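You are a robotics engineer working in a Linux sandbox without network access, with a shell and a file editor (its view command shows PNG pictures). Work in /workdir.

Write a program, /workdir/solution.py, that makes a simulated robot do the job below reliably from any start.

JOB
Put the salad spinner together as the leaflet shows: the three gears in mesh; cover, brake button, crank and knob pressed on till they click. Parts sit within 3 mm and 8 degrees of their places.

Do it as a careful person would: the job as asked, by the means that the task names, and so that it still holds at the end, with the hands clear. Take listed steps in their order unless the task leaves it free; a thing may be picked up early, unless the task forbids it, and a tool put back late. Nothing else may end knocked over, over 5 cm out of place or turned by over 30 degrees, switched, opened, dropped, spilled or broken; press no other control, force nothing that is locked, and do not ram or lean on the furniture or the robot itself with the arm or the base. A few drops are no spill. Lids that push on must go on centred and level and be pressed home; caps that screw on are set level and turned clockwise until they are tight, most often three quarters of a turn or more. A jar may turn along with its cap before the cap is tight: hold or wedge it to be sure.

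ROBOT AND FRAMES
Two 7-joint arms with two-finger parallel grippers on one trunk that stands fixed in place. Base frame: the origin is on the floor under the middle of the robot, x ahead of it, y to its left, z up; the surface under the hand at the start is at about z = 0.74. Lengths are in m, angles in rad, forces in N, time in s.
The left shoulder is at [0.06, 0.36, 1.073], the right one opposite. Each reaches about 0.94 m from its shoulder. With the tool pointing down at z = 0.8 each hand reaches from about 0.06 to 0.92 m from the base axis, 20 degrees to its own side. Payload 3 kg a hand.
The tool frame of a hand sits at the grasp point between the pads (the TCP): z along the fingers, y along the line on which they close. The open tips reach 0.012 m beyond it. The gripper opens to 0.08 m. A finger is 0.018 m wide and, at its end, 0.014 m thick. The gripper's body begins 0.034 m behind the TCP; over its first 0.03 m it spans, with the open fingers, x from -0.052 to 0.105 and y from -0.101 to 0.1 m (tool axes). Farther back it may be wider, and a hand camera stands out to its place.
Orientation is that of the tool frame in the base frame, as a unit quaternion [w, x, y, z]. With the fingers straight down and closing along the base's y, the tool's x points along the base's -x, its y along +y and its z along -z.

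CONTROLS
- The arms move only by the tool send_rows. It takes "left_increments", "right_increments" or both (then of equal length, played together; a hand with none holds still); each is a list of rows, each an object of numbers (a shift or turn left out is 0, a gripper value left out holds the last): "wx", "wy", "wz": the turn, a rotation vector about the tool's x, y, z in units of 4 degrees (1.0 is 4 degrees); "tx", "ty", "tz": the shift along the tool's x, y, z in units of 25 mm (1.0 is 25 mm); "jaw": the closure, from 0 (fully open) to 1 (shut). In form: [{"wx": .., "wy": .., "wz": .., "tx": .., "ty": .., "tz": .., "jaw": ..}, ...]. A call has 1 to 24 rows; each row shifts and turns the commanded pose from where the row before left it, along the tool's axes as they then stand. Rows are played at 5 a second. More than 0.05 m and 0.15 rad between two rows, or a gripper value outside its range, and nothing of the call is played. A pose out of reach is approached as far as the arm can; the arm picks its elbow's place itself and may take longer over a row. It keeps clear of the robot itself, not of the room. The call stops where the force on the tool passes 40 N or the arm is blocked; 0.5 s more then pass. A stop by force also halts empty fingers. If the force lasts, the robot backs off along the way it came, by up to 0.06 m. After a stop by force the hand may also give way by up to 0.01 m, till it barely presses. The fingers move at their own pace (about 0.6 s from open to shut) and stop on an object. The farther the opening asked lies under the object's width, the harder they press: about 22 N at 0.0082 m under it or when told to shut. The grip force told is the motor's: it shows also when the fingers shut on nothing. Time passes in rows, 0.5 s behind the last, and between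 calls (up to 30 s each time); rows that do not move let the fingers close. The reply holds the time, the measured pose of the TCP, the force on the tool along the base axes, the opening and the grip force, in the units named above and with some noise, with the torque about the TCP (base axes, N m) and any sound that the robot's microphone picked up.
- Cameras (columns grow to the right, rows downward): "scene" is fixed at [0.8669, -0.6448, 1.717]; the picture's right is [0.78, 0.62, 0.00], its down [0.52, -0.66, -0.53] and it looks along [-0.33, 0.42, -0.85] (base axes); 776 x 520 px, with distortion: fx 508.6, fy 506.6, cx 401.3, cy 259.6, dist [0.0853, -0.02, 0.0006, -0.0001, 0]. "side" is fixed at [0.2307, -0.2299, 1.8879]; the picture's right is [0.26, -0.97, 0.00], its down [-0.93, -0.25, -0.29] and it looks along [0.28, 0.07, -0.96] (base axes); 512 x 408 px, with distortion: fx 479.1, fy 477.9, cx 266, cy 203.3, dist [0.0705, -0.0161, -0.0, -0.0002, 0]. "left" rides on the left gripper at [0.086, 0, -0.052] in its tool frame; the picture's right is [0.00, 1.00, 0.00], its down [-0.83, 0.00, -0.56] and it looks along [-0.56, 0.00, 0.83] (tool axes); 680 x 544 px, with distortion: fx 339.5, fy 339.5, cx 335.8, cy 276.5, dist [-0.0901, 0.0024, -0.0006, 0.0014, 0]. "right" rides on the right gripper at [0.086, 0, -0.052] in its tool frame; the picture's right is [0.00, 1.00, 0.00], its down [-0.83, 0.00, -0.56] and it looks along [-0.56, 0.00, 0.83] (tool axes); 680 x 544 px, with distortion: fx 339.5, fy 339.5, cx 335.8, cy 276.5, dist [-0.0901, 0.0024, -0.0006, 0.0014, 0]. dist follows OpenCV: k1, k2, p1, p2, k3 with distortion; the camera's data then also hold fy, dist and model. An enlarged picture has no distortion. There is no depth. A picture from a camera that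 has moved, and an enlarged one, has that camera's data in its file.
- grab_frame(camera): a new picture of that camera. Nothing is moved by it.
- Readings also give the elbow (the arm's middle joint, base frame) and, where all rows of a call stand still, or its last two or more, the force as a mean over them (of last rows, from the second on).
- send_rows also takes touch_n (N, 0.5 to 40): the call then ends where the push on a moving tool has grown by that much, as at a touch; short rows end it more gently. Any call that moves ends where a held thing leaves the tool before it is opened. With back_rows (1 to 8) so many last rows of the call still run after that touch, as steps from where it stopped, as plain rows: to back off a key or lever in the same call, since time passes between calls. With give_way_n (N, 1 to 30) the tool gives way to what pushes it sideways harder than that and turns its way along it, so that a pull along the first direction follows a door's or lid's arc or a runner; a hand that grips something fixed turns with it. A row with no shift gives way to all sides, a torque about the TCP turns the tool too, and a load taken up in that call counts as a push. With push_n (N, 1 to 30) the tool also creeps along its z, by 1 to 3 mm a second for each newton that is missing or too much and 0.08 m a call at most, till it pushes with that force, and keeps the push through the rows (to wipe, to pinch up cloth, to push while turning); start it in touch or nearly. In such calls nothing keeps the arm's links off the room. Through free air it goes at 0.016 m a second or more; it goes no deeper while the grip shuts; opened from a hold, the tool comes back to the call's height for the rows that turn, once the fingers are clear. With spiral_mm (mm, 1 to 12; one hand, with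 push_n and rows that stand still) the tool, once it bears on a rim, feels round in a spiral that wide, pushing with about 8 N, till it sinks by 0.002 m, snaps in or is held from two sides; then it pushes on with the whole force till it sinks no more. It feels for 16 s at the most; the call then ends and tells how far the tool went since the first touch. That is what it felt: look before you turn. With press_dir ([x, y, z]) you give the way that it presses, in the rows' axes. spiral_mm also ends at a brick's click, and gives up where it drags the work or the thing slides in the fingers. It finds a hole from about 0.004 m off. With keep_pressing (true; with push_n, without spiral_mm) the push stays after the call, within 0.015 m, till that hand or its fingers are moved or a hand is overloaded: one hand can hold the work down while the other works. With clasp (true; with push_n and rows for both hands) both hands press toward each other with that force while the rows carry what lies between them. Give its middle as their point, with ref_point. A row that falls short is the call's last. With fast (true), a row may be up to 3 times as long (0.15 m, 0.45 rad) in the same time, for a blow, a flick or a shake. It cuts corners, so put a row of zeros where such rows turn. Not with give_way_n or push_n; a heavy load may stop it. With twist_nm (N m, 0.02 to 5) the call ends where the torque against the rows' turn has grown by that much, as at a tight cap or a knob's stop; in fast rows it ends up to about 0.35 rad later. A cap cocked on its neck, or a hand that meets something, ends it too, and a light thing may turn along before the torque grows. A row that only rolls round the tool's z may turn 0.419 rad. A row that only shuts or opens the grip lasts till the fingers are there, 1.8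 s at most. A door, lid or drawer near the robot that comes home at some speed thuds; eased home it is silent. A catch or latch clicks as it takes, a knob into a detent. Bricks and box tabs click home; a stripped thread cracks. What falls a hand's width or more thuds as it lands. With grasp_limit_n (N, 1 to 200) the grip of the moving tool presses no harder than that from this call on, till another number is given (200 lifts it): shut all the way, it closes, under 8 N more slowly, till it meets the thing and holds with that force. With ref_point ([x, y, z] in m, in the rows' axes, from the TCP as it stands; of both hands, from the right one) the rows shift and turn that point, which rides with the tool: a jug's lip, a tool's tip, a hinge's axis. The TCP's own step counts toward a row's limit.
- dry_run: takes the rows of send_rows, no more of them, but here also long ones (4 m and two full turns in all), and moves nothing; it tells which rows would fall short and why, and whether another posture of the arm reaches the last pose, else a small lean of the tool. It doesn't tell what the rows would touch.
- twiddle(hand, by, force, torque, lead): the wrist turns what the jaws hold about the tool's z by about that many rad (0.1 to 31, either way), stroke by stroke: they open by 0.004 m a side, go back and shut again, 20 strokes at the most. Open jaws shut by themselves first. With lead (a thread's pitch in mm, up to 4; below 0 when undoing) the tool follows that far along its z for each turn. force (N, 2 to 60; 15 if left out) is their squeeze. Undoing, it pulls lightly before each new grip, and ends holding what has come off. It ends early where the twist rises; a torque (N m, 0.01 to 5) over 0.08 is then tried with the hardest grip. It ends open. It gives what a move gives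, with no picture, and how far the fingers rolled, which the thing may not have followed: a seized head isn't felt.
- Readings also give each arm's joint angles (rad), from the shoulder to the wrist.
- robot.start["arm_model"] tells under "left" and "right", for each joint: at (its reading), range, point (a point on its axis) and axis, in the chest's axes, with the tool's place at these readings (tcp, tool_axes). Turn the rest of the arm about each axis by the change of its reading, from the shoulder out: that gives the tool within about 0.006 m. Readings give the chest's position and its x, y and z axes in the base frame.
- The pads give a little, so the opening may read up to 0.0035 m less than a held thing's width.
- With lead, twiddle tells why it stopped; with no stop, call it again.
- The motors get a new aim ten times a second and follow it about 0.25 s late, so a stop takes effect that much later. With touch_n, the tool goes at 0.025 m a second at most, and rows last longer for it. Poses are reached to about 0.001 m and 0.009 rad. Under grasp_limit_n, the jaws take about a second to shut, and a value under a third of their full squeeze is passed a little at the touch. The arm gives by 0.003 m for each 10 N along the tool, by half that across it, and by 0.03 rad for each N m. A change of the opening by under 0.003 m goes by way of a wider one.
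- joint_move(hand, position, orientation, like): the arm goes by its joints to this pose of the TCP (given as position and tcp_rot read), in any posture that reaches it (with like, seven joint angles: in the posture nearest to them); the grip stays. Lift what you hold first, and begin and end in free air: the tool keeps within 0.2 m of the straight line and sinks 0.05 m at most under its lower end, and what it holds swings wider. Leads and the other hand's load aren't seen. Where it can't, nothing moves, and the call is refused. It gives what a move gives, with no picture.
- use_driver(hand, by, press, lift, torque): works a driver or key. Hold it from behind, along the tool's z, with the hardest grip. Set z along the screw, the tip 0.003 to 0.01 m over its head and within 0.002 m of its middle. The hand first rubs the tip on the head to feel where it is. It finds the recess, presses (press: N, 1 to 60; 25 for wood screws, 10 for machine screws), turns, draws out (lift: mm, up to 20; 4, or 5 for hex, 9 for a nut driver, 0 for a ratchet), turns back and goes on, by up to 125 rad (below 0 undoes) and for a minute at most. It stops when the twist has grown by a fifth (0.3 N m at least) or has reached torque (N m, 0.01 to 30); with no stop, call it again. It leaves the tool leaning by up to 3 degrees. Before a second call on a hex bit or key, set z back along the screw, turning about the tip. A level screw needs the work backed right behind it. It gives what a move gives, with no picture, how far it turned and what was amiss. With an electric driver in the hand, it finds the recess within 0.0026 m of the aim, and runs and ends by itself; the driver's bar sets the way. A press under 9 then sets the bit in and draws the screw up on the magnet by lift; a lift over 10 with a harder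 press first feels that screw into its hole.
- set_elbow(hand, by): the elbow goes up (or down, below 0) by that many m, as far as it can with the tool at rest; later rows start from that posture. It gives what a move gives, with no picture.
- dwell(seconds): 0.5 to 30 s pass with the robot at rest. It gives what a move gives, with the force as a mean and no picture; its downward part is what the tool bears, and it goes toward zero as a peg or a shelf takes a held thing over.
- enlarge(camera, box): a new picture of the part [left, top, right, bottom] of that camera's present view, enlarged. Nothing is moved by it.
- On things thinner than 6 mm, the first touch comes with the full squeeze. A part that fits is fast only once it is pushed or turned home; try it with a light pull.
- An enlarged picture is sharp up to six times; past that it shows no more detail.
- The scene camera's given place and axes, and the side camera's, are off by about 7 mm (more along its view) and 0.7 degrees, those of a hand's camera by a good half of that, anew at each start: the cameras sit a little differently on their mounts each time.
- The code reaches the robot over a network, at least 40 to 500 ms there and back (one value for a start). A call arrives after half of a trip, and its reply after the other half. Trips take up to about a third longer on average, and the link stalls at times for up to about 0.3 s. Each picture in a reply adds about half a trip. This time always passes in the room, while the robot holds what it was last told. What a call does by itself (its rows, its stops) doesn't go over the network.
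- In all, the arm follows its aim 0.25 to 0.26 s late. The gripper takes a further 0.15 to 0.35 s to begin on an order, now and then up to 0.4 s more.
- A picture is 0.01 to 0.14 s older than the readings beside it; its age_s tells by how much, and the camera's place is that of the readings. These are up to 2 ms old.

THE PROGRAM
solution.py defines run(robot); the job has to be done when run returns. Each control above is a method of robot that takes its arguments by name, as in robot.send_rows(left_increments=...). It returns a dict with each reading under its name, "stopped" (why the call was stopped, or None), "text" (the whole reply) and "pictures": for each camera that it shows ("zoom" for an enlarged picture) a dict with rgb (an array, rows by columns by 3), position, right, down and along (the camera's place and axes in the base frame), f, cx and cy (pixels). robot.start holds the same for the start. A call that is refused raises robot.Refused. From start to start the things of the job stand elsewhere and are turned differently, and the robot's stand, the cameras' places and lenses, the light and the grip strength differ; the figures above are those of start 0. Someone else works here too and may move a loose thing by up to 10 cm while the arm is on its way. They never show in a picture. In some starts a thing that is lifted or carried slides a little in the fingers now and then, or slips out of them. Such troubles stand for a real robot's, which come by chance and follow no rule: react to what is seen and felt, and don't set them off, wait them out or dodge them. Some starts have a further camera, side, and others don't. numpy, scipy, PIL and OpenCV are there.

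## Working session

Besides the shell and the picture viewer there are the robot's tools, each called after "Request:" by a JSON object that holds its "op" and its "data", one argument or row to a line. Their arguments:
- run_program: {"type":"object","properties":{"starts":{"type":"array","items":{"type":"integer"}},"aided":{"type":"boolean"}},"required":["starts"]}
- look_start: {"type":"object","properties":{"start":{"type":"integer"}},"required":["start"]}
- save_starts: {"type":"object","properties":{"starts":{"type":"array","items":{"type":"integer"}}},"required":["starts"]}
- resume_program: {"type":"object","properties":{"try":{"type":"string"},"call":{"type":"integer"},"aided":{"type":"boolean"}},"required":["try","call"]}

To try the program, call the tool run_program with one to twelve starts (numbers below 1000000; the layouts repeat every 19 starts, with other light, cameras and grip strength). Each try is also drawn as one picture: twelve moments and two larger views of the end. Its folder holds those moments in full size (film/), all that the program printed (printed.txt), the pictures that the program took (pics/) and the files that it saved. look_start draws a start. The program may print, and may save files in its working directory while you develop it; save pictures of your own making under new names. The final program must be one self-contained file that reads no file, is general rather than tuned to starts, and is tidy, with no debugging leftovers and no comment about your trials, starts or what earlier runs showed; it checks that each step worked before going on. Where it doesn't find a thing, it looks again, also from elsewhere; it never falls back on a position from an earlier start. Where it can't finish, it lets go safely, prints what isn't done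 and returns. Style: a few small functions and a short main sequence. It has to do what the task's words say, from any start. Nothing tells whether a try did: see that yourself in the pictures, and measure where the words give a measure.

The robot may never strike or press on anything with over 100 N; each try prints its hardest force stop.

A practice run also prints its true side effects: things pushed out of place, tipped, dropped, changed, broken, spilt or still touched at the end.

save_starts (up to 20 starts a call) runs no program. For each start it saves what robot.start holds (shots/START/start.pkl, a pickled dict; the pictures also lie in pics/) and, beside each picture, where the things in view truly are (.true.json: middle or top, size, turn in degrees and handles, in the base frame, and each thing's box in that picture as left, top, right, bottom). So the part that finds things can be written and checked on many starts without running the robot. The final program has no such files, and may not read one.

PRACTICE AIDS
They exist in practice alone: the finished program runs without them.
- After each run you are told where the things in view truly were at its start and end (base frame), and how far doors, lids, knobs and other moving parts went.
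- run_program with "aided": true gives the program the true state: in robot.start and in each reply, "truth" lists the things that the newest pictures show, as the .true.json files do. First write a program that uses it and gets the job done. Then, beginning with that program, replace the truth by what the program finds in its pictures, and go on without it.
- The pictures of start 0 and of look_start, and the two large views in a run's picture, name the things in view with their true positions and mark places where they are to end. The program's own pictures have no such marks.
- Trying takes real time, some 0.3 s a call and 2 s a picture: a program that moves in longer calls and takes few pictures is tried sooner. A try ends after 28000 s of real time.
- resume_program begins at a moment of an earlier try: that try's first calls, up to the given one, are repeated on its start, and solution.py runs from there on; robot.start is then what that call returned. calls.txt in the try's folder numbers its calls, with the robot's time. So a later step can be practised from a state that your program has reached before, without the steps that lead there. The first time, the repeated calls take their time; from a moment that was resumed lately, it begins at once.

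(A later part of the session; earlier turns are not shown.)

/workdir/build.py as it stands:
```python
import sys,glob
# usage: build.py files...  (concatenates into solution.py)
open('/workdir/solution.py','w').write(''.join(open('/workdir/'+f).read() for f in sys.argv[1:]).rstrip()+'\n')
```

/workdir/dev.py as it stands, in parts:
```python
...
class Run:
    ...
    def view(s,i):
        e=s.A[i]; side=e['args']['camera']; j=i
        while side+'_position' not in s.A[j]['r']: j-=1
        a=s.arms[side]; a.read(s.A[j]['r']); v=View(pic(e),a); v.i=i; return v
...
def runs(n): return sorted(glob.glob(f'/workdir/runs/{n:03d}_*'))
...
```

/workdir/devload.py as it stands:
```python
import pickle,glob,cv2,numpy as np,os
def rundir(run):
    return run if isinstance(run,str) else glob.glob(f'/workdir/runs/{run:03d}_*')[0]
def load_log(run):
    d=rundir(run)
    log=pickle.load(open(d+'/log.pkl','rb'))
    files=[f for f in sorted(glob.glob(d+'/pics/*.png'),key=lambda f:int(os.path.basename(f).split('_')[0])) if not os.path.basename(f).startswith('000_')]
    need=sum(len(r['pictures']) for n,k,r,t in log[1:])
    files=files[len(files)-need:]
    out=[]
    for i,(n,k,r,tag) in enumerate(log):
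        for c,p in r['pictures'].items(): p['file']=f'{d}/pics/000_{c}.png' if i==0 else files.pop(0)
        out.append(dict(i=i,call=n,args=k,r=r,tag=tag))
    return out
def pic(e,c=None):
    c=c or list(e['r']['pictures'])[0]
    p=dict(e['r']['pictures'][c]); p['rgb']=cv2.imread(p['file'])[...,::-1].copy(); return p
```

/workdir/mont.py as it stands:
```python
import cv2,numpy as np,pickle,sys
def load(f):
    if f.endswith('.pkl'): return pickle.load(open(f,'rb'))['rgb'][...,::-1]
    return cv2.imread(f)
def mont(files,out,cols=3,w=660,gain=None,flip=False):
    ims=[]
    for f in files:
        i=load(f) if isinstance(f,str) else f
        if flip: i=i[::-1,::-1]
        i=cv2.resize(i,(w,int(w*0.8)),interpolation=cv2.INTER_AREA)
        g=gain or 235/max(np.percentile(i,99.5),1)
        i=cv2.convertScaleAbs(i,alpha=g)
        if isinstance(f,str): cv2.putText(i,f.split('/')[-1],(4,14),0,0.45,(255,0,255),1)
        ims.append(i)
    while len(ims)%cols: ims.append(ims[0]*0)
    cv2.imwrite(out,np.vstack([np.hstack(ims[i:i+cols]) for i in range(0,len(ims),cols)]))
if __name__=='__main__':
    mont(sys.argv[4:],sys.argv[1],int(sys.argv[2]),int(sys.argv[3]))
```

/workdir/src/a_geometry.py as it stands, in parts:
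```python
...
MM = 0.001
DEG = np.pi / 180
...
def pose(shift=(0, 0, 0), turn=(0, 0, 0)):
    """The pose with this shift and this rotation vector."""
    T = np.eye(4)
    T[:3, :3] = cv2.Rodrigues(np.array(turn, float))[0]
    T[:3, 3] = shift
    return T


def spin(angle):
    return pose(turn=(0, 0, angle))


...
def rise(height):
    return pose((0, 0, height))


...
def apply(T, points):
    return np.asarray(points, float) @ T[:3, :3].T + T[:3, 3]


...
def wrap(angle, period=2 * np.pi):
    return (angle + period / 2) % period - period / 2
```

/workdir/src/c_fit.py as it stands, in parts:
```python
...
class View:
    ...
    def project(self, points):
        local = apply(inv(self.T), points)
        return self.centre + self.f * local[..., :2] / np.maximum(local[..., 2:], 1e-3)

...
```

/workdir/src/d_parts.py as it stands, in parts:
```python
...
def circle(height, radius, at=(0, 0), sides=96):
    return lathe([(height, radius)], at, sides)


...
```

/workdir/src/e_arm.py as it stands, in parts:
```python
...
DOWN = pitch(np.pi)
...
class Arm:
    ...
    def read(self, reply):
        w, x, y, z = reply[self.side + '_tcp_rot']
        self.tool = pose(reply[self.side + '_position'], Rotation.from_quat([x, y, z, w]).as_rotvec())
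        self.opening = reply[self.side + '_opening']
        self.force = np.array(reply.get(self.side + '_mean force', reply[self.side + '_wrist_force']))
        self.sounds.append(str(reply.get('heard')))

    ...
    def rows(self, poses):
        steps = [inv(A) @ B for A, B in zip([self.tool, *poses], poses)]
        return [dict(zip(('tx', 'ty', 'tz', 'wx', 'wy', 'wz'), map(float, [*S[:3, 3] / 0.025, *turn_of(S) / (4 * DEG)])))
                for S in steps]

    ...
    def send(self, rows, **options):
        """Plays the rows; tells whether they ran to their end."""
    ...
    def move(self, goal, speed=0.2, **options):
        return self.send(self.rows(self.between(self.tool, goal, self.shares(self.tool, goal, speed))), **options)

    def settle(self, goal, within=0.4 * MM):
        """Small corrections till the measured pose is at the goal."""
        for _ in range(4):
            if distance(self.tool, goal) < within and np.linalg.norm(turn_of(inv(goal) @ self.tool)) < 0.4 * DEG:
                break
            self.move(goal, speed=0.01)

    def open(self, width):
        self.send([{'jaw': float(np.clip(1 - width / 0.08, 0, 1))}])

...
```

```bash
cd /workdir && python3 - <<'E'
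import pickle,numpy as np
L=pickle.load(open(f'runs/008_start1/log.pkl','rb'))
for i in range(469,480):
    n,k,r,tag=L[i]
    t={t['name']:t for t in r.get('truth',[])}
    kn=t.get('spinner knob',{})
    print(i,n,len(k.get('right_increments',[])),r.get('clock'),r.get('right_position'),r.get('right_opening'),r.get('right_finger_force'),r.get('right_wrist_force'),kn.get('centre'),kn.get('tilt'),r.get('stopped'))
E
for s in 6 0 1; do echo "--- $s"; awk '/===== crank/{exit} 1' runs/008_start$s/trace.txt | grep -E "search|calib|!!|press False|push [36]|picked|in hand|in place.*True|stopped in" | cut -c1-150 | sed 's/true tilt/tt/; s/the force on the tool.*//' ; done
```

```text
469 send_rows 5 792.6 [0.4189, -0.2378, 0.7582] 0.0318 0.0 [0.4, 0.0, 0.2] [0.419, -0.238, 0.754] 0 None
470 send_rows 1 793.8 [0.4191, -0.2378, 0.7582] 0.0234 34.3 [-0.7, -0.5, 3.8] [0.419, -0.238, 0.754] 0 None
471 send_rows 14 797.3 [0.6315, -0.0658, 0.9286] 0.0224 34.0 [0.0, -0.2, -0.8] [0.628, -0.068, 0.907] 3 None
472 enlarge 0 None None None None None [0.629, -0.068, 0.907] 3 None
473 enlarge 0 None None None None None [0.629, -0.068, 0.907] 3 None
474 send_rows 5 799.7 [0.6318, -0.0647, 0.9198] 0.0224 33.8 [-0.2, -0.6, -0.5] [0.628, -0.068, 0.898] 3 None
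475 send_rows 2 800.7 [0.6307, -0.0653, 0.9184] 0.0224 34.0 [-0.3, -0.7, -1.6] [0.627, -0.068, 0.897] 3 None
476 send_rows 2 801.7 [0.6318, -0.0655, 0.9186] 0.0224 34.3 [0.2, -0.4, -0.2] [0.628, -0.068, 0.897] 4 None
477 send_rows 2 802.8 [0.6318, -0.0656, 0.9186] 0.0224 34.2 [0.3, -0.4, -0.5] [0.628, -0.068, 0.897] 3 None
478 send_rows 2 803.8 [0.6306, -0.0652, 0.9186] 0.0224 33.8 [0.9, 0.3, 0.1] [0.627, -0.068, 0.897] 3 None
479 send_rows 21 806.1 [0.6309, -0.0659, 0.9132] 0.0224 34.1 [-1.1, 0.8, 0.9] [0.628, -0.068, 0.892] 3 stopped in row 9 (right hand): the force on the tool changed by as much as was asked; the commanded pose now lies on the row's line, as far along as the tool got
--- 6
   50 #30   search disc l [681.2 134.9 749.7] yaw 1.6 tilt 0.4 q 0.88 0s | err [-2.6 -6.1 -2.5] tt 0 yaw -90
   50 #30   calib left [ 1.8 -2.5 -4.8] [-0.1  0.5 -0. ] ('disc', '| err [-0.3 -0.4  0.9] tt 0 yaw -90')
   81 #47   search lid r [ 676.9 -246.4  751.1] yaw -90.9 tilt 0.3 q 0.72 1s | err [-2.1 -1.5 -1.4] tt 0 yaw -91
   81 #47   calib right [-1.   3.8 -0.1] [0.3 0.1 0.2] ('lid', '| err [-0.4 -0.6 -0.7] tt 0 yaw -91')
   96 #53   search bowl r [630.9 -43.4 739.7] yaw 0.3 tilt 0.1 q 0.53 0s | err [-0.1 -0.3 -0.1] tt 0 yaw -90
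  106 #59   search basket r [644.8   4.3 821.6] yaw 37.5 tilt 124.0 q 0.12 22s | err [ -36.8 -342.8   16.6] tt 0 yaw -90
  140 #66   search basket l [681.9 318.3 752.7] yaw 32.1 tilt 0.5 q 0.63 1s | err [-0.2 -0.4  0.6] tt 0 yaw -90
  149 #72   search large gear l [503.6 254.7 752.6] yaw 61.9 tilt 0.4 q 0.61 2s | err [-0.5 -0.4  0.7] tt 0 yaw -28
  163 #79   search idler gear r [493.  -24.  740.1] yaw 26.4 tilt 0.5 q 0.53 1s | err [ 0.1  0.  -0.4] tt 0 yaw -154
  173 #85   search small gear r [ 740.9 -375.4  758.3] yaw 36.2 tilt 83.0 q 0.12 14s | err [ -20.4 -840.2   14.8] tt 0 yaw 58
  200 #92   search small gear l [756.9 465.3 740.2] yaw 57.7 tilt 1.0 q 0.52 1s | err [ 0.  -0.7  0.7] tt 0 yaw 58
  214 #99   search brake button r [ 738.1 -377.9  752.2] yaw 2.9 tilt 1.6 q 0.76 0s | err [ 0.2 -0.6  0.2] tt 0 yaw -39
  222 #105  search cover r [ 638.6 -481.7  751.9] yaw -119.4 tilt 0.2 q 0.52 1s | err [-0.4  0.3 -0.1] tt 0 yaw -120
  231 #111  search crank r [ 452.7 -274.   739.7] yaw 107.0 tilt 0.3 q 0.76 1s | err [-0.4  0.3 -0.3] tt 0 yaw 107
  240 #117  search knob r [ 555.6 -168.8  752.6] yaw -4.2 tilt 0.3 q 0.65 0s | err [-0.4  0.3  0.5] tt 0 yaw -89
  264 #130  picked basket opening 21.1 off [-0.2  0.  -0.3]
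  273 #135    in hand moved [ 0.7 -0.7 -0. ] [-0.5  0.5  0.8] q 0.52 | err [-1.4 -0.1  0.1] tt 1 yaw -92
  284 #141     push touch off [-0.5 -0.5  1.7] F [0.3, 1.2, -0.9] open 0.0211 stopped in row 14 (left hand): the force on the to
  297 #151  in place basket True [ 0.2 -0.2  0. ] rel yaw 29.8
  316 #162  picked disc opening 12.3 off [-1.1 -0.  -1.5]
  320 #165    in hand moved [ 0.4 -1.1  0.4] [-0.3  0.4 -0.3] q 0.67 | err [-0.9 -0.7  0. ] tt 0 yaw -61
  330 #171     push touch off [-0.8 -0.3  6.3] F [0.6, -1.1, -0.3] open 0.0123 stopped in row 11 (left hand): the force on the to
  336 #173     push 3 off [-1.7 -0.4  6.1] F [0.3, -0.1, 2.9] open 0.0123 
  340 #174     push 6 off [-1.7 -0.9  1.6] F [0.2, -0.6, -0.7] open 0.0123 
  352 #183  in place disc True [-0.8 -0.2  0.9] rel yaw 0.1
  378 #197  picked lid opening 21.4 off [0.9 0.  0.4]
  381 #199    in hand moved [-0.6  0.2 -0.1] [ 0.1 -0.1 -0.1] q 0.62 | err [ 0.3 -0.3 -0.3] tt 0 yaw -60
  396 #206     push touch off [ 1.2 -0.2  1.6] F [-0.3, 0.4, 0.7] open 0.0214 stopped in row 7 (right hand): the force on the to
  411 #216  in place lid True [ 1.  -0.5 -0.1] rel yaw -89.9
  436 #230  picked small gear opening 24.1 off [-0.  0. -0.]
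  441 #232    in hand moved [ 0.7 -1.  -0.4] [-1.4  0.2 -0.1] q 0.69 | err [ 0.2 -0.8  0.4] tt 1 yaw 121
  452 #239     push touch off [-0.3  0.   0.1] F [-0.3, -0.5, 0.0] open 0.0241 stopped in row 15 (left hand): the force on the to
  466 #249  in place small gear True [-0.8  0.2 -0. ] rel yaw -179.7
  485 #257  !! transfer idler gear it is no longer where it was seen
  501 #269  search idler gear r [486.  -36.5 792.1] yaw 12.1 tilt 45.5 q 0.07 8s | err [15.1 82.7 50.3] tt 0 yaw -174
  542 #289  search idler gear r [ 473.5 -119.9  740.3] yaw 5.4 tilt 1.2 q 0.54 1s | err [-0.4  0.1 -0.2] tt 0 yaw -174
  564 #302  picked idler gear opening 28.3 off [ 0.5 -0.  -0.8]
  568 #304    in hand moved [-0.4  0.3  0.3] [ 0.2 -0.9 -0.1] q 0.66 | err [0.1 0.5 0.9] tt 1 yaw 150
  579 #311     push touch off [-0.1  0.3 -0.5] F [0.1, 0.1, 0.1] open 0.0283 stopped in row 16 (right hand): the force on the t
  594 #321  in place idler gear True [-0.2  0.   0.1] rel yaw 33.1
  622 #336  picked large gear opening 11.5 off [ 0.  -0.   1.6]
  625 #338    in hand moved [-0.2 -0.8 -0.5] [-0.7 -0.6 -0.3] q 0.56 | err [-1.5  0.7  1.4] tt 1 yaw -65
  636 #345     push touch off [-0.1 -0.2  0.8] F [0.5, 0.5, 1.4] open 0.0115 stopped in row 16 (left hand): the force on the to
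  650 #355  in place large gear True [-0.4  0.1 -0.1] rel yaw 90.2
  676 #370  picked cover opening 24.7 off [-0.3  0.   0.6]
  684 #374    in hand moved [-0.   0.5  0.1] [-0.1  0.4  0.1] q 0.54 | err [-0.   0.  -0.3] tt 0 yaw -64
  698 #382     push touch off [0.9 0.1 0.4] F [-1.1, -0.1, -2.4] open 0.0247 stopped in row 4 (right hand): the force on the to
  712 #393  in place cover True [-0.1  0.   0.3] rel yaw -0.2
  733 #406  picked brake button opening 20.6 off [ 1.1  0.  -0.3]
  743 #412    in hand moved [-0.9  0.4  0. ] [-0.4 -1.4 -0.1] q 0.70 | err [-0.1  0.8  0.4] tt 1 yaw -45
  753 #419     push touch off [ 0.6 -0.2  0.2] F [0.7, 0.0, 0.1] open 0.0206 stopped in row 14 (right hand): the force on the t
  768 #430  in place brake button True [0.2 0.4 0. ] rel yaw 58.8
--- 0
   52 #30   search disc l [667.4  89.4 755.3] yaw 2.5 tilt 0.9 q 0.87 0s | err [ 0.7 -0.5  3.1] tt 0 yaw -180
   52 #30   calib left [-2.2 -2.1  2.2] [-0.1  0.4  0.7] ('disc', '| err [ 0.2 -0.1  0.3] tt 0 yaw -180')
   85 #47   search lid r [ 632.  -304.1  748.8] yaw -175.9 tilt 0.3 q 0.73 1s | err [ 0.   2.8 -3.7] tt 0 yaw -176
   85 #47   calib right [-0.8  0.3 -3.7] [ 0.2 -0.1  0.1] ('lid', '| err [-0.5  0.1 -0.7] tt 0 yaw -176')
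  100 #53   search bowl r [595.8 -99.  739.8] yaw 0.4 tilt 0.0 q 0.52 0s | err [-0.2  0.  -0. ] tt 0 yaw -89
  116 #60   search basket l [655.8 298.8 752.4] yaw 47.8 tilt 0.2 q 0.57 1s | err [-0.2 -0.3  0.3] tt 0 yaw -14
  132 #67   search large gear r [518.3 117.5 752.1] yaw 86.6 tilt 0.3 q 0.58 2s | err [-0.7 -0.4  0.1] tt 0 yaw 176
  143 #73   search idler gear r [455.2  70.7 749.8] yaw 15.7 tilt 48.0 q 0.56 3s | err [-0.2 -0.2 -1.2] tt 48 yaw -156
  156 #79   search small gear r [ 543.2 -525.1  762.2] yaw 51.0 tilt 7.6 q 0.13 15s | err [ 124.6 -854.8   22.7] tt 0 yaw -113
  182 #86   search small gear l [417.3 329.6 739.7] yaw 67.0 tilt 0.7 q 0.60 1s | err [-0.7 -0.4  0.2] tt 0 yaw -113
  197 #93   search brake button r [ 540.9 -526.2  751.6] yaw -0.5 tilt 1.0 q 0.73 0s | err [ 0.1 -0.2 -0.3] tt 0 yaw 44
  206 #99   search cover r [ 665.4 -550.4  750.3] yaw -112.6 tilt 8.9 q 0.41 38s | err [-0.6 -0.4  0.1] tt 9 yaw -113
  245 #105  search crank r [432.8 -87.4 739.8] yaw -63.3 tilt 0.9 q 0.70 1s | err [-0.5 -0.4 -0.2] tt 0 yaw -64
  256 #111  search knob r [ 556.7 -447.5  752.4] yaw -0.4 tilt 1.4 q 0.67 0s | err [-0.6  0.3  0.2] tt 0 yaw 38
  278 #124  picked basket opening 21.1 off [ 0.1  0.  -0.9]
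  286 #128    in hand moved [-0.2  0.1  0.1] [-0.1  0.1 -0.1] q 0.48 | err [-0.1 -0.1  0.2] tt 0 yaw -1
  312 #144  in place basket True [ 0.1 -1.3 -0.4] rel yaw 60.4
  335 #158  picked disc opening 12.4 off [-0.7  0.   0.1]
  340 #161    in hand moved [ 0.2 -0.   0.1] [ 0.1  0.2 -1.7] q 0.65 | err [ 0.4 -0.   0.1] tt 0 yaw -177
  350 #167     push touch off [ 0.7 -0.2  1.4] F [0.4, -0.2, 0.8] open 0.0124 stopped in row 15 (left hand): the force on the to
  365 #177  in place disc True [-0.  -0.7  1.7] rel yaw -59.1
  391 #190     stopped in pick lid : stopped in row 5 (right hand): 
  392 #191  picked lid opening 21.9 off [ 0.6  0.  -0.4]
  396 #193    in hand moved [-0.5  0.3  1. ] [-0.2 -0.6 -2.3] q 0.61 | err [ 0.5 -0.4 -0.7] tt 0 yaw -87
  412 #200     push touch off [ 0.6  0.1 -0.8] F [0.3, 1.0, 0.7] open 0.0219 stopped in row 8 (right hand): the force on the to
  426 #210  in place lid True [ 0.4 -0.4 -0.6] rel yaw -90.2
  454 #225  picked small gear opening 23.8 off [-0.6  0.   1.1]
  458 #227    in hand moved [ 0.2 -0.  -0.4] [ 0.7  0.6 -0.2] q 0.63 | err [0.7 0.  0.2] tt 1 yaw -88
  470 #234     push touch off [ 0.5 -0.4  0.3] F [-0.3, 0.1, -0.1] open 0.0238 stopped in row 16 (left hand): the force on the to
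  485 #244  in place small gear True [0.9 0.2 0.4] rel yaw -179.9
  520 #261  picked idler gear opening 28.5 off [0.3 0.  0.2]
  525 #263    in hand moved [ 1.3  0.1 -0.5] [ 1.9 -0.7  1.1] q 0.61 | err [-0.  -0.1  0.4] tt 2 yaw 120
  537 #270     push touch off [ 1.3 -0.1  0.2] F [0.7, -0.1, 0.1] open 0.0285 stopped in row 16 (right hand): the force on the t
  551 #280  in place idler gear True [-0.4 -0.4 -0. ] rel yaw 30.9
  574 #293  picked large gear opening 12.4 off [ 0.1 -0.  -1.4]
  577 #295    in hand moved [-0.5  0.2  0.3] [ 0.  -0.3 -0.1] q 0.53 | err [-0.6  0.2  0.2] tt 0 yaw -180
  589 #302     push touch off [-1.  -1.5  0.2] F [-0.4, -0.1, 0.6] open 0.0124 stopped in row 15 (right hand): the force on the t
  603 #312  in place large gear True [ 0.2 -0.1  0.1] rel yaw -178.9
  624 #324     stopped in pick cover : stopped in row 4 (right hand): 
  625 #325  picked cover opening 25.2 off [-0.   0.  -0.7]
  632 #328    in hand moved [-1.6  0.8  1.3] [-2.4 -1.9 -4.1] q 0.60 | err [-0.6  0.  -0.6] tt 3 yaw -86
  645 #335     push touch off [ 0.3 -0.7  4.9] F [-0.1, 0.2, -0.8] open 0.0246 stopped in row 23 (right hand): the force on the t
  654 #338     push 6 off [ 1.  -1.4  0.7] F [-0.7, 1.4, 6.3] open 0.025 
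  668 #348  in place cover True [-0.1  0.   0.2] rel yaw 0.3
  693 #363  picked brake button opening 20.9 off [ 1.2 -0.  -0.3]
  701 #367    in hand moved [-0.1  0.1 -0.3] [ 0.3 -0.5 -0.2] q 0.66 | err [-0.3  0.1 -0.2] tt 1 yaw 47
  712 #374     push touch off [1.4 0.8 0.6] F [-0.2, 0.1, 0.1] open 0.0211 stopped in row 14 (right hand): the force on the t
  728 #385  in place brake button True [-0.4  0.2 -0.2] rel yaw 89.3
--- 1
   45 #29   search disc l [636.  188.1 759.8] yaw -1.4 tilt 0.0 q 0.89 0s | err [ 2.  -2.9  7.6] tt 0 yaw -90
   45 #29   calib left [-0.3 -4.9  5.8] [ 0.1 -0.   0. ] ('disc', '| err [ 0.  -0.3 -0.3] tt 0 yaw -90')
   74 #46   search lid r [ 624.8 -194.1  760.3] yaw -89.8 tilt 0.3 q 0.71 1s | err [-1.3 -1.   7.8] tt 0 yaw -90
   74 #46   calib right [-1.2 -2.5  8.1] [-0.1  0.1  0.3] ('lid', '| err [-0.2 -0.4 -0.6] tt 0 yaw -90')
   93 #53   search bowl l [589.    4.4 740.2] yaw 1.5 tilt 0.1 q 0.50 0s | err [-0.  -0.5  0.3] tt 0 yaw -90
  104 #59   search basket l [641.  425.8 752.2] yaw 15.6 tilt 0.1 q 0.62 1s | err [-0.  -0.3  0.1] tt 0 yaw 77
  114 #65   search large gear l [436.7  74.7 740.3] yaw 38.8 tilt 0.4 q 0.60 2s | err [-0.1 -0.4  0.3] tt 0 yaw 38
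  124 #71   search idler gear l [454.2 451.4 749.1] yaw 21.9 tilt 38.9 q 0.67 2s | err [0.1 0.  0.6] tt 39 yaw 22
  138 #78   search small gear r [ 460.6 -306.8  760.1] yaw 100.7 tilt 88.2 q 0.13 15s | err [  29.2 -677.9   16.2] tt 0 yaw -28
  165 #85   search small gear l [427.2 372.3 740.1] yaw 152.2 tilt 0.4 q 0.66 1s | err [0.3 0.2 0.6] tt 0 yaw -28
  178 #92   search brake button r [ 457.5 -309.2  751.6] yaw 1.2 tilt 0.1 q 0.74 0s | err [-0.4 -0.2 -0.3] tt 0 yaw -102
  186 #98   search cover r [ 711.5 -404.4  749.4] yaw -54.8 tilt 8.3 q 0.55 1s | err [ 0.2 -0.1 -0.8] tt 9 yaw -55
  200 #105  search crank l [398.8 -95.2 740. ] yaw -74.2 tilt 0.1 q 0.76 1s | err [-0.6  0.4 -0.1] tt 0 yaw -74
  214 #112  search knob r [ 424.5 -239.1  751.8] yaw 9.9 tilt 89.8 q 0.59 4s | err [-0.1 -0.  -0.1] tt 90 yaw -99
  240 #125  picked basket opening 21.1 off [ 1.  -0.  -0.5]
  248 #129    in hand moved [ 0.1 -0.2  0.5] [-0.2 -0.1  0. ] q 0.52 | err [-0.6  0.4 -0.4] tt 0 yaw 62
  258 #135     push touch off [ 0.2  0.5 -1.5] F [0.3, 1.0, -0.3] open 0.0211 stopped in row 16 (left hand): the force on the to
  271 #145  in place basket True [ 0.4  0.2 -1.3] rel yaw -0.1
  293 #159  picked disc opening 12.0 off [ 0.5  0.  -0.3]
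  297 #162    in hand moved [ 0.1 -0.4 -0. ] [ 0.1  0.1 -1.9] q 0.63 | err [-0.5  0.3  0.1] tt 0 yaw -87
  306 #168     push touch off [ 0.3 -0.1  6.4] F [0.0, -0.8, 0.6] open 0.012 stopped in row 11 (left hand): the force on the to
  312 #170     push 3 off [ 0.2 -0.4  6.4] F [-0.9, -0.3, 3.8] open 0.012 
  316 #171     push 6 off [-0.2 -0.7  6.2] F [-0.9, -0.3, 4.5] open 0.012 
  316 #171    press False
  318 #173    in hand moved [ 0.   0.1 -0. ] [-0.1  0.  -1.2] q 0.63 | err [-0.7  0.5 -0.4] tt 0 yaw -88
  330 #179     push touch off [-0.1 -0.4  1.5] F [0.3, -0.7, 0.1] open 0.012 stopped in row 15 (left hand): the force on the to
  344 #189  in place disc True [ 0.  -0.3  1.4] rel yaw 30.5
  368 #203  picked lid opening 21.4 off [-0.2  0.   1.7]
  371 #205    in hand moved [0.3 0.3 0.4] [ 0.  -0.3  0.1] q 0.63 | err [ 0.2 -0.7 -1.5] tt 0 yaw -58
  385 #212     push touch off [ 0.4 -0.1  0.1] F [-0.1, 0.1, 0.0] open 0.0214 stopped in row 7 (right hand): the force on the to
  398 #222  in place lid True [0.3 0.3 0.1] rel yaw -89.8
  419 #233  picked small gear opening 24.0 off [-0.3  0.  -0.2]
  423 #235    in hand moved [ 0.1 -0.3  0.2] [ 0.1 -0.2  0.1] q 0.66 | err [-0.6 -0.2  0. ] tt 1 yaw -58
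  433 #242     push touch off [ 0.8 -0.4  0.6] F [-0.6, 0.6, 0.4] open 0.024 stopped in row 15 (left hand): the force on the to
  446 #252  in place small gear True [ 0.4 -0.3  0.1] rel yaw -179.9
  468 #266  picked idler gear opening 28.6 off [ 0.6  0.  -0.2]
  473 #268    in hand moved [ 0.1 -0.3 -0.4] [ 1.5  0.1 -0.1] q 0.66 | err [ 0.3 -0.4 -0.1] tt 2 yaw -55
  484 #275     push touch off [0.  0.1 1.4] F [-1.0, -0.2, 1.2] open 0.0285 stopped in row 16 (left hand): the force on the to
  498 #285  in place idler gear True [-0.  -0.3  0.1] rel yaw -0.5
  519 #299  picked large gear opening 12.1 off [1.  0.  0.5]
  522 #301    in hand moved [ 0.  -0.3  0.1] [-0.  -1.  -0.1] q 0.61 | err [-1.2  0.7 -0.3] tt 1 yaw 33
  533 #308     push touch off [0.8 0.8 0.1] F [-0.2, -0.4, 0.0] open 0.0121 stopped in row 16 (left hand): the force on the to
  546 #318  in place large gear True [-0.1  0.5  0.1] rel yaw 89.6
  571 #332  picked cover opening 25.0 off [0.  0.  0.3]
  577 #335    in hand moved [ 0.6  0.2 -0.3] [-0.3 -1.7 -0.4] q 0.50 | err [ 0.6 -1.6 -0.7] tt 0 yaw -58
  590 #343     push touch off [ 0.5 -0.1  1.9] F [0.1, -0.3, 0.7] open 0.025 stopped in row 2 (right hand): the force on the to
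  607 #355  in place cover True [-0.1  0.   0.3] rel yaw -0.2
  631 #371  picked brake button opening 20.9 off [ 0.3 -0.  -0.2]
  638 #375    in hand moved [ 0.5  0.1 -0.2] [ 0.9 -0.2 -0.6] q 0.73 | err [-0.7 -0.5 -0.4] tt 1 yaw -102
  648 #382     push touch off [-0.2 -0.2  0.3] F [1.1, -0.5, 0.5] open 0.0209 stopped in row 14 (right hand): the force on the t
  662 #393  in place brake button True [ 0.3  0.3 -0. ] rel yaw 62.9
```

```bash
cd /workdir
cat > exp3.py <<'E'
def run(robot):
    arm=Arm.__new__(Arm); arm.robot=robot; arm.side='right'; arm.sign=-1; arm.shoulder=np.array([.06,-.36,1.073]); arm.sounds=[]
    def truth():
        r=robot.dwell(seconds=1); arm.read(r); r=robot.grab_frame(camera='side') if 0 else r
        return {t['name']:t for t in r['truth']}
    t=truth()
    def tool(p,h): return pose(p,(0,0,h*DEG))@DOWN
    arm.move(rise(.03)@arm.tool)
    for step in range(13):
        t=truth(); lid=t['spinner lid']; c=np.array(lid['centre'])+apply(spin(lid['yaw']*DEG),(.046,0,0))
        k=np.array(t['spinner knob']['centre']); k[2]=.899
        print(step,'rel',round(wrap((t['spinner crank']['yaw']-lid['yaw'])*DEG)/DEG),'lid',lid['yaw'],[(n[-5:],t[n]['tilt'],t[n]['centre']) for n in('large gear','spinner knob')],'gear off',np.round((np.array(t['large gear']['centre'])-c)[:2]*1000,1),[s for s in arm.sounds if s!='None']); arm.sounds.clear()
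        arm.move(tool(k+(0,0,.05),60)); arm.open(.036); arm.settle(tool(k+(0,0,.03),60),1*MM); arm.move(tool(k,60),.02,touch_n=4); arm.open(0)
        c[2]=0; a=t['spinner crank']['yaw']*DEG
        p0=c+(.036*np.cos(a),.036*np.sin(a),.9)
        arm.move(tool(p0,60),.005)
        arm.send(arm.rows([pose(c,(0,0,s*DEG))@pose(-c)@tool(p0,60) for s in range(2,31,2)]))
        arm.open(.03); arm.move(rise(.04)@arm.tool,.04)
E
python3 build.py src/a_geometry.py src/b_shape.py src/e_arm.py exp3.py
```

```text
(no output)
```

Request:
{"op": "resume_program", "data": {
  "try": "008_start3",
  "call": 492,
  "aided": true
}}

```text
start 3: the program ran to its end; ended at 1480 s after 199 calls; force stops 2, the hardest at 40 N; side effects: none; picture: runs/009_start3/film.png
truly, at the start (base frame, m): spinner bowl middle [0.546, -0.044, 0.784], turned -89.0 degrees; spinner basket middle [0.584, 0.362, 0.786], turned -132.0 degrees; drive disc middle [0.584, 0.141, 0.775], turned -90.0 degrees; spinner lid middle [0.575, -0.237, 0.768], turned -90.0 degrees; small gear middle [0.412, 0.449, 0.744], turned -47.0 degrees; idler gear middle [0.385, 0.397, 0.745], turned 89.0 degrees; large gear middle [0.451, 0.133, 0.772], turned -144.0 degrees; gear cover middle [0.645, -0.428, 0.771], turned 104.0 degrees; brake button middle [0.696, -0.287, 0.751], turned -25.0 degrees; spinner crank middle [0.363, -0.033, 0.753], turned 19.0 degrees; spinner knob middle [0.518, -0.522, 0.754], turned -57.0 degrees; prep board middle [0.534, 0.231, 0.746], turned -90.0 degrees; prep board middle [0.533, -0.316, 0.746], turned -90.0 degrees; spinner leaflet middle [0.828, -0.062, 0.873], turned -89.0 degrees
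truly, at the end (base frame, m): spinner bowl middle [0.545, -0.043, 0.784], turned -90.0 degrees; spinner basket middle [0.545, -0.042, 0.782], turned -132.0 degrees; drive disc middle [0.546, -0.042, 0.829], turned -78.0 degrees; spinner lid middle [0.546, -0.042, 0.838], turned -89.0 degrees; small gear middle [0.421, 0.464, 0.744], turned -49.0 degrees; idler gear middle [0.387, 0.398, 0.745], turned 89.0 degrees; large gear middle [0.547, -0.088, 0.862], turned -179.0 degrees; gear cover middle [0.547, -0.07, 0.852], turned -89.0 degrees; brake button middle [0.696, -0.287, 0.751], turned -25.0 degrees; spinner crank middle [0.507, -0.304, 0.76], turned 89.0 degrees; spinner knob middle [0.567, -0.162, 0.764], turned 87.0 degrees; spinner leaflet middle [0.828, -0.062, 0.873], turned -89.0 degrees; prep board middle [0.533, -0.316, 0.746], turned -90.0 degrees; prep board middle [0.534, 0.231, 0.746], turned -90.0 degrees
0 rel 178 lid -89.0 [(' gear', 0, [0.547, -0.088, 0.862]), (' knob', 90, [0.567, -0.162, 0.764])] gear off [ 0.2 -0. ] []
1 rel 178 lid -89.0 [(' gear', 0, [0.547, -0.088, 0.862]), (' knob', 90, [0.567, -0.162, 0.764])] gear off [ 0.2 -0. ] []
2 rel 178 lid -89.0 [(' gear', 0, [0.547, -0.088, 0.862]), (' knob', 90, [0.567, -0.162, 0.764])] gear off [ 0.2 -0. ] []
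3 rel 178 lid -89.0 [(' gear', 0, [0.547, -0.088, 0.862]), (' knob', 90, [0.567, -0.162, 0.764])] gear off [ 0.2 -0. ] []
4 rel 178 lid -89.0 [(' gear', 0, [0.547, -0.088, 0.862]), (' knob', 90, [0.567, -0.162, 0.764])] gear off [ 0.2 -0. ] []
5 rel 178 lid -89.0 [(' gear', 0, [0.547, -0.088, 0.862]), (' knob', 90, [0.567, -0.162, 0.764])] gear off [ 0.2 -0. ] []
6 rel 178 lid -89.0 [(' gear', 0, [0.547, -0.088, 0.862]), (' knob', 90, [0.567, -0.162, 0.764])] gear off [ 0.2 -0. ] []
7 rel 178 lid -89.0 [(' gear', 0, [0.547, -0.088, 0.862]), (' knob', 90, [0.567, -0.162, 0.764])] gear off [ 0.2 -0. ] []
8 rel 178 lid -89.0 [(' gear', 0, [0.547, -0.088, 0.862]), (' knob', 90, [0.567, -0.162, 0.764])] gear off [ 0.2 -0. ] []
9 rel 178 lid -89.0 [(' gear', 0, [0.547, -0.088, 0.862]), (' knob', 90, [0.567, -0.162, 0.764])] gear off [ 0.2 -0. ] []
10 rel 178 lid -89.0 [(' gear', 0, [0.547, -0.088, 0.862]), (' knob', 90, [0.567, -0.162, 0.764])] gear off [ 0.2 -0. ] []
11 rel 178 lid -89.0 [(' gear', 0, [0.547, -0.088, 0.862]), (' knob', 90, [0.567, -0.162, 0.764])] gear off [ 0.2 -0. ] []
12 rel 178 lid -89.0 [(' gear', 0, [0.547, -0.088, 0.862]), (' knob', 90, [0.567, -0.162, 0.764])] gear off [ 0.2 -0. ] []
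```

```bash
cd /workdir && ls runs/008_start1 runs/008_start1/film; cat runs/008_start1/printed.txt | head; python3 - <<'E'
import pickle,numpy as np
for s,name in((3,'spinner lid'),(6,'idler gear')):
    L=pickle.load(open(f'runs/008_start{s}/log.pkl','rb')); last=None
    for i,(n,k,r,tag) in enumerate(L[:260]):
        t={t['name']:t for t in r.get('truth',[])}.get(name)
        if t:
            if last is not None and np.linalg.norm(np.array(t['centre'])-last[1])>.03 and abs(t['centre'][2]-last[1][2])<.002: print(s,last[0],'->',i,n,tag,t['centre'],L[i-1][2].get('right_position'),r.get('right_position'))
            last=i,np.array(t['centre'])
L=pickle.load(open(f'runs/008_start3/log.pkl','rb'))
for i in range(303,320):
    n,k,r,tag=L[i]; t={t['name']:t for t in r.get('truth',[])}
    print(i,tag,r.get('left_position'),r.get('left_opening'),r.get('left_wrist_force'),[(t[x]['centre'],t[x]['yaw']) for x in('spinner bowl','spinner lid') if x in t])
E
```

```text
runs/008_start1:
calls.txt
film
film.png
fits.pkl
log.pkl
pics
printed.txt
solution.py
trace.txt

runs/008_start1/film:
00_0s.png
01_39s.png
02_85s.png
03_131s.png
04_206s.png
05_291s.png
06_362s.png
07_502s.png
08_692s.png
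09_858s.png
10_1010s.png
11_1176s.png
knob: it would not go on
knob: the way was blocked
knob: the way was blocked
knob: the way was blocked
knob: the way was blocked
knob: the way was blocked
Stopped: the knob would not go into its place. Not fitted: knob
3 184 -> 185 send_rows pick lid [0.495, -0.25, 0.768] None [0.5751, -0.2356, 0.8442]
6 253 -> 254 send_rows pick idler gear [0.474, -0.12, 0.745] [0.4925, -0.0229, 0.8472] [0.4931, -0.0242, 0.7887]
303 insert idler gear None None None [([0.546, -0.044, 0.784], -89.0), ([0.546, -0.043, 0.838], -90.0)]
304 insert idler gear [0.5645, -0.0581, 0.8709] 0.0282 [0.1, 0.4, -0.6] [([0.546, -0.044, 0.784], -89.0), ([0.546, -0.043, 0.838], -90.0)]
305 insert idler gear [0.5654, -0.0588, 0.8711] 0.0282 [-0.3, -0.4, 1.3] [([0.546, -0.044, 0.784], -89.0), ([0.546, -0.043, 0.838], -90.0)]
306 insert idler gear [0.5654, -0.0579, 0.871] 0.0282 [0.1, -0.3, -0.1] [([0.546, -0.044, 0.784], -89.0), ([0.546, -0.043, 0.838], -90.0)]
307 insert idler gear [0.5642, -0.0588, 0.8718] 0.0282 [-0.4, 0.9, 1.2] [([0.546, -0.044, 0.784], -89.0), ([0.546, -0.043, 0.838], -90.0)]
308 insert idler gear [0.5656, -0.0577, 0.8717] 0.0282 [0.5, 0.0, -0.8] [([0.546, -0.044, 0.784], -89.0), ([0.546, -0.043, 0.838], -90.0)]
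309 press idler gear [0.5648, -0.059, 0.8563] 0.0282 [0.4, 0.1, 1.2] [([0.546, -0.044, 0.784], -89.0), ([0.546, -0.043, 0.838], -90.0)]
310 press idler gear [0.5654, -0.059, 0.8564] 0.0282 [0.3, 0.2, -0.3] [([0.546, -0.044, 0.784], -89.0), ([0.546, -0.043, 0.838], -90.0)]
311 let_go idler gear [0.5653, -0.059, 0.8563] 0.0323 [-0.1, 0.4, 0.3] [([0.547, -0.045, 0.784], -91.0), ([0.547, -0.045, 0.838], -93.0)]
312 let_go idler gear [0.5646, -0.059, 0.8909] 0.0323 [0.3, 0.2, 0.0] [([0.547, -0.045, 0.784], -91.0), ([0.547, -0.045, 0.838], -93.0)]
313 inspect idler gear [0.5646, -0.059, 0.8909] 0.0797 [-0.2, -0.9, 0.1] [([0.547, -0.045, 0.784], -91.0), ([0.547, -0.045, 0.838], -93.0)]
314 inspect idler gear None None None [([0.547, -0.045, 0.784], -91.0), ([0.547, -0.045, 0.838], -93.0)]
315 inspect idler gear [0.5567, -0.0506, 0.9721] 0.0797 [0.9, -0.2, 0.2] [([0.547, -0.045, 0.784], -91.0), ([0.547, -0.045, 0.838], -93.0)]
316 inspect idler gear None None None [([0.547, -0.045, 0.784], -91.0), ([0.547, -0.045, 0.838], -93.0)]
317 inspect idler gear None None None [([0.547, -0.045, 0.784], -91.0), ([0.547, -0.045, 0.838], -93.0)]
318 inspect idler gear [0.6033, -0.0264, 0.9627] 0.0797 [0.1, -0.3, 0.6] [([0.547, -0.045, 0.784], -91.0), ([0.547, -0.045, 0.838], -93.0)]
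319 inspect idler gear None None None [([0.547, -0.045, 0.784], -91.0), ([0.547, -0.045, 0.838], -93.0)]
```

```bash
cd /workdir && rm -f v/a.png && cat > t15.py <<'E'
exec(open('dev.py').read())
R=Run(runs(8)[2]); print(R.dir)
e=R.A[0]; a=R.arms['left']; a.read(e['r'])
i=[x['i'] for x in R.A if x['call']=='enlarge'][0]
v=R.view(i); im=cv2.convertScaleAbs(v.rgb[...,::-1],alpha=2.2)
g=a.opening/2/MM
k=3; im=cv2.resize(im,None,fx=k,fy=k,interpolation=cv2.INTER_CUBIC)
for z in range(12,-40,-10):
    for y in (0,14,20,26):
        u=(v.project(apply(v.tool,np.array([9,g+y,z])*MM))+.5)*k
        cv2.circle(im,tuple(u.astype(int)),3,(255,0,255),-1)
cv2.imwrite('v/a.png',im[700:1500,1200:2040])
E
python3 t15.py
```

```text
/workdir/runs/008_start3
```

View /workdir/v/a.png

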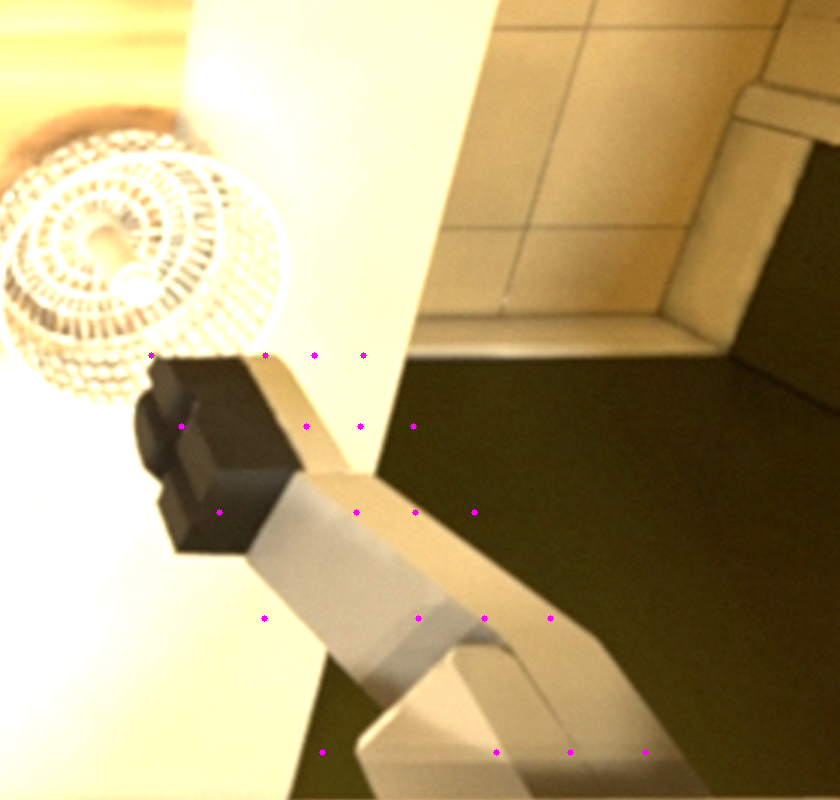

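```bash
cd /workdir && awk '$1>=817' runs/008_start1/trace.txt | cut -c1-190 | sed 's/the force on the tool/F/' | head -42
```

```text
  817 #483     push 12 off [ 1.1 -1.7 10.1] F [1.03, -3.89, 10.32] open 0.0224 
  817 #483    press False
  819 #485    in hand moved [0. 0. 0.] [0. 0. 0.] q 0.24 | err [ 3.5  2.8 16.4] true tilt 3 yaw -158
  819 #486    fit lid 1 moved [ 0.3  1.2 -0.2] yaw -0.9 tilt 0.5 q 0.60 | err [ 0.   0.2 -1.6] true tilt 0 yaw -58
  819 #486    fit crank 1 moved [-0.3  0.1 -0. ] yaw 2.2 tilt 2.2 q 0.13 | err [-7.4 -0.1  0.5] true tilt 5 yaw -46
  825 #491    pre off [-0.4 -0.  21.6] [ 0.  -0.1 -0.3]
  827 #492     push touch off [-0.7 -0.9 14.6] F [-0.1, 0.7, 2.3] open 0.0224 stopped in row 10 (right hand): the force on the t
  830 #493     push 4 off [-0.9 -0.2 14.2] F [0.33, -1.28, 3.61] open 0.0224 
  832 #494     push 7 off [-1.  -0.6 13.3] F [0.52, -1.8, 6.03] open 0.0224 
  836 #495     push 6 off [-1.6 -1.1  7.3] F [-0.4, 0.9, 0.0] open 0.0224 
  838 #496     push 12 off [-1.7 -0.2 -0.5] F [-2.32, -2.27, 9.32] open 0.0224 
  838 #496    press False
  840 #498    in hand moved [0. 0. 0.] [0. 0. 0.] q 0.27 | err [ 3.7  3.  16.3] true tilt 5 yaw -159
  840 #499    fit lid 1 moved [ 0.4 -0.2 -0.2] yaw 0.0 tilt 0.6 q 0.59 | err [ 0.4 -0.  -1.8] true tilt 0 yaw -58
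  840 #499    fit crank 1 moved [1.4 0.4 1. ] yaw -1.1 tilt 1.1 q 0.36 | err [-4.6 -3.3  0.1] true tilt 0 yaw -43
  842 #500    pre off [ 0.   0.1 21. ] [-0.2  0.  -0. ]
  845 #501     push touch off [-0.5  0.1 15.5] F [1.0, 0.1, 0.0] open 0.0224 stopped in row 9 (right hand): the force on the to
  847 #502     push 4 off [-0.5 -0.8 13.6] F [0.81, -1.49, 2.73] open 0.0224 
  849 #503     push 7 off [ 0.6 -0.9 12.1] F [0.49, -1.99, 6.13] open 0.0224 
  853 #504     push 6 off [-1.4 -0.2  5.4] F [-1.0, 0.1, 0.7] open 0.0224 
  855 #505     push 12 off [-0.6 -0.6 -1.1] F [-2.45, -2.36, 9.88] open 0.0224 
  855 #505    press False
  858 #507    in hand moved [0. 0. 0.] [0. 0. 0.] q 0.25 | err [ 2.8  3.1 16.6] true tilt 5 yaw -160
  858 #508    fit lid 1 moved [-0.2 -0.2 -0.3] yaw 0.3 tilt 0.7 q 0.56 | err [-0.8 -0.3 -2.1] true tilt 0 yaw -58
  858 #508    fit crank 1 moved [0.3 0.2 0.2] yaw 1.1 tilt 1.3 q 0.36 | err [-3.9 -3.1  0. ] true tilt 1 yaw -42
  864 #513    pre off [-0.1  0.2 21.2] [ 0.2  0.  -0.1]
  867 #514     push touch off [-0.   0.7 15. ] F [1.2, -1.3, 0.1] open 0.0224 stopped in row 9 (right hand): the force on the to
  869 #515     push 4 off [ 0.2  0.6 13.7] F [0.69, -1.51, 2.78] open 0.0224 
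  871 #516     push 7 off [ 0.2  0.6 12.9] F [0.91, -2.2, 6.15] open 0.0224 
  875 #517     push 6 off [-0.1  0.3 11.8] F [0.2, -3.3, 6.2] open 0.0224 
  877 #518     push 12 off [-0.4  0.7 -1.1] F [-1.48, -1.99, 7.18] open 0.0224 
  877 #518    press False
  880 #520  choose right 1 tool tilt 1 lean 0 head 33 -> [ 416. -238.  740.] yaw -2.3 tilt 0.1 head 30 turn None [-0.2 -0.1 18.8] 0s
  886 #523     stopped in set_down knob : stopped in row 3 (right hand): F changed by as much as was asked; the commanded pose now l
  889 #525  !! transfer knob it would not go on
  898 #532    fit lid 2 moved [ 0.2 -0.3  1. ] yaw 1.8 tilt 0.2 q 0.59 | err [-0.4 -0.5 -1.1] true tilt 0 yaw -57
  898 #532    fit crank 2 moved [-1.6 -0.4 -1.2] yaw 4.0 tilt 0.7 q 0.30 | err [-3.4 -4.  -0.2] true tilt 0 yaw -37
  922 #546  survey done
  931 #552  search knob r [ 413.8 -240.7  739.8] yaw 8.1 tilt 0.5 q 0.58 0s | err [-0.2  0.4 -0.4] true tilt 0 yaw -162
  931 #552  in place knob False [-222.  -177.5 -140.4] rel yaw 65.7
  931 #553  choose right 120 tool tilt 0 lean 0 head 73 -> [635.8 -63.2 880.2] yaw 2.4 tilt 0.0 head 67 turn 60 [ 0.   0.  19.5] 0s
  941 #558    fit knob 1 moved [ 0.3  0.9 -1.1] yaw -0.5 tilt 0.2 q 0.73 | err [ 0.1  1.2 -1.5] true tilt 0 yaw -162
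```

```bash
cd /workdir && awk '$1>941' runs/008_start1/trace.txt | cut -c1-170 | sed 's/the force on the tool.*//' | grep -v "fit lid" | head -50
```

```text
  953 #567  picked knob opening 23.3 off [-0.4 -0.   0. ]
  956 #569    in hand moved [-0.1  0.2  0.4] [ 0.3 -0.1  0.3] q 0.54 | err [-0.1 -0.1 -0.5] true tilt 1 yaw -168
  956 #570    fit crank 1 moved [-1.1 -0.8 -1. ] yaw 4.1 tilt 1.4 q 0.28 | err [-3.6 -4.   0.2] true tilt 0 yaw -37
  961 #573    pre off [ 0.2  0.2 21.2] [-0.1 -0.1  0.1]
  964 #574     push touch off [ 0.5 -0.  14.1] F [-0.3, -0.3, -0.2] open 0.0233 stopped in row 9 (right hand): the force on the to
  966 #575     push 4 off [-0.3 -0.5  7.2] F [0.39, -0.4, 0.95] open 0.0233 
  968 #576     push 7 off [ 1.3 -1.3 -5.5] F [0.09, -1.14, 3.5] open 0.0233 
  972 #577     push 6 off [ 1.1 -1.  -6. ] F [0.1, -2.4, 5.9] open 0.0233 
  974 #578     push 12 off [ -0.4  -1.  -15.2] F [1.42, -3.82, 9.25] open 0.0233 
  974 #578    press False
  978 #580    in hand moved [-0.  0.  0.] [-0.  -0.  -0.5] q 0.57 | err [-0.1  0.4 -0.1] true tilt 0 yaw -168
  978 #581    fit crank 1 moved [-1.  -0.7 -0.9] yaw 6.2 tilt 0.8 q 0.27 | err [-4.5 -5.7  0.5] true tilt 0 yaw -26
  984 #586    pre off [-0.4 -0.7 21.2] [-0.1 -0.  -0. ]
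  990 #587     push touch off [ 0.3  1.4 -2.7] F [0.3, 0.7, -0.3] open 0.0233 
  992 #588     push 4 off [ 0.9  1.2 -3.7] F [0.31, -1.19, 3.33] open 0.0233 
  994 #589     push 7 off [ 0.9  0.9 -3.8] F [0.25, -1.64, 6.34] open 0.0233 
  998 #590     push 6 off [ 0.9  1.  -4. ] F [-0.3, -0.8, 6.0] open 0.0233 
 1000 #591     push 12 off [ 1.1  1.2 -4.1] F [-1.09, -2.63, 11.53] open 0.0233 
 1000 #591    press False
 1003 #593    in hand moved [ 0.3 -0.  -0.1] [ 0.1  0.1 -0.4] q 0.56 | err [-0.2 -0.2 -1.1] true tilt 0 yaw -168
 1003 #594    fit crank 1 moved [ 0.3 -1.1 -1. ] yaw 10.4 tilt 4.7 q 0.28 | err [-3.3 -4.6 -1.4] true tilt 5 yaw -27
 1005 #595    pre off [ 0.2 -0.4 21. ] [ 0.1 -0.1  0.3]
 1010 #596     push touch off [-0.5 -0.3 -0.1] F [-0.2, -0.3, -0.3] open 0.0233 
 1012 #597     push 4 off [ 0.3 -0.5 -3.7] F [-0.29, -0.49, 3.1] open 0.0233 
 1014 #598     push 7 off [ 0.3 -0.8 -3.9] F [-0.61, -1.31, 6.45] open 0.0233 
 1018 #599     push 6 off [ -0.1  -0.5 -20.7] F [0.3, 0.3, 0.0] open 0.0233 
 1020 #600     HEARD snap
 1020 #600     push 12 off [  0.8  -0.9 -22.3] F [-2.83, -2.65, 10.74] open 0.0233 
 1020 #600    press True
 1025 #603     HEARD thud
 1033 #610    fit crank 2 moved [-1.5 -0.4 -1. ] yaw 3.2 tilt 0.8 q 0.38 | err [-5.2 -6.7  0.2] true tilt 0 yaw -26
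 1033 #610    fit knob 2 moved [-4.1 -9.8  3.7] yaw 1.0 tilt 8.8 q 0.08 | err [-19.7  11.7 121.6] true tilt 0 yaw 140
 1041 #616  search knob r [640.5 -23.  876.6] yaw 16.2 tilt 111.9 q 0.26 8s | err [-18.2  48.4 117.5] true tilt 0 yaw 140
 1074 #630  survey done
 1084 #636  search knob r [653.1 -83.6 739.7] yaw 0.5 tilt 0.1 q 0.67 0s | err [ 0.1 -0.5 -0.5] true tilt 0 yaw 140
 1084 #636  in place knob False [  16.9  -21.6 -140. ] rel yaw 54.0
 1084 #637  choose right 2 tool tilt 30 lean 30 head 101 -> [636.2 -62.  879.7] yaw 6.6 tilt 0.0 head 107 turn 60 [ 0.6 -3.2 21.6] 0s
 1091 #639     stopped in pick knob : stopped in row 8 (right hand): 
 1094 #641  !! transfer knob the way was blocked
 1101 #647    fit crank 2 moved [-0.4  0.5 -0. ] yaw -0.6 tilt 0.7 q 0.28 | err [-4.8 -5.1  0.3] true tilt 0 yaw -29
 1101 #647  in place knob False [  17.1  -21.8 -140.1] rel yaw 53.8
 1101 #648  choose right 2 tool tilt 30 lean 30 head 101 -> [636.  -61.8 879.8] yaw 6.7 tilt 0.0 head 108 turn 60 [ 0.6 -3.2 21.6] 0s
 1108 #650     stopped in pick knob : stopped in row 6 (right hand): 
 1112 #652  !! transfer knob the way was blocked
 1118 #658    fit crank 2 moved [-0.3  0.5 -0.1] yaw -0.4 tilt 0.7 q 0.28 | err [-5.4 -5.   0.2] true tilt 0 yaw -29
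 1118 #658  in place knob False [  16.8  -21.9 -140.2] rel yaw 53.7
 1118 #659  choose right 2 tool tilt 30 lean 30 head 101 -> [636.4 -61.7 879.9] yaw 6.8 tilt 0.0 head 108 turn 60 [ 0.6 -3.2 21.6] 0s
 1126 #661     stopped in pick knob : stopped in row 5 (right hand): 
 1129 #663  !! transfer knob the way was blocked
 1136 #669    fit crank 2 moved [-0.4  0.4 -0.1] yaw -0.4 tilt 0.7 q 0.27 | err [-5.1 -5.2  0.2] true tilt 0 yaw -30
```

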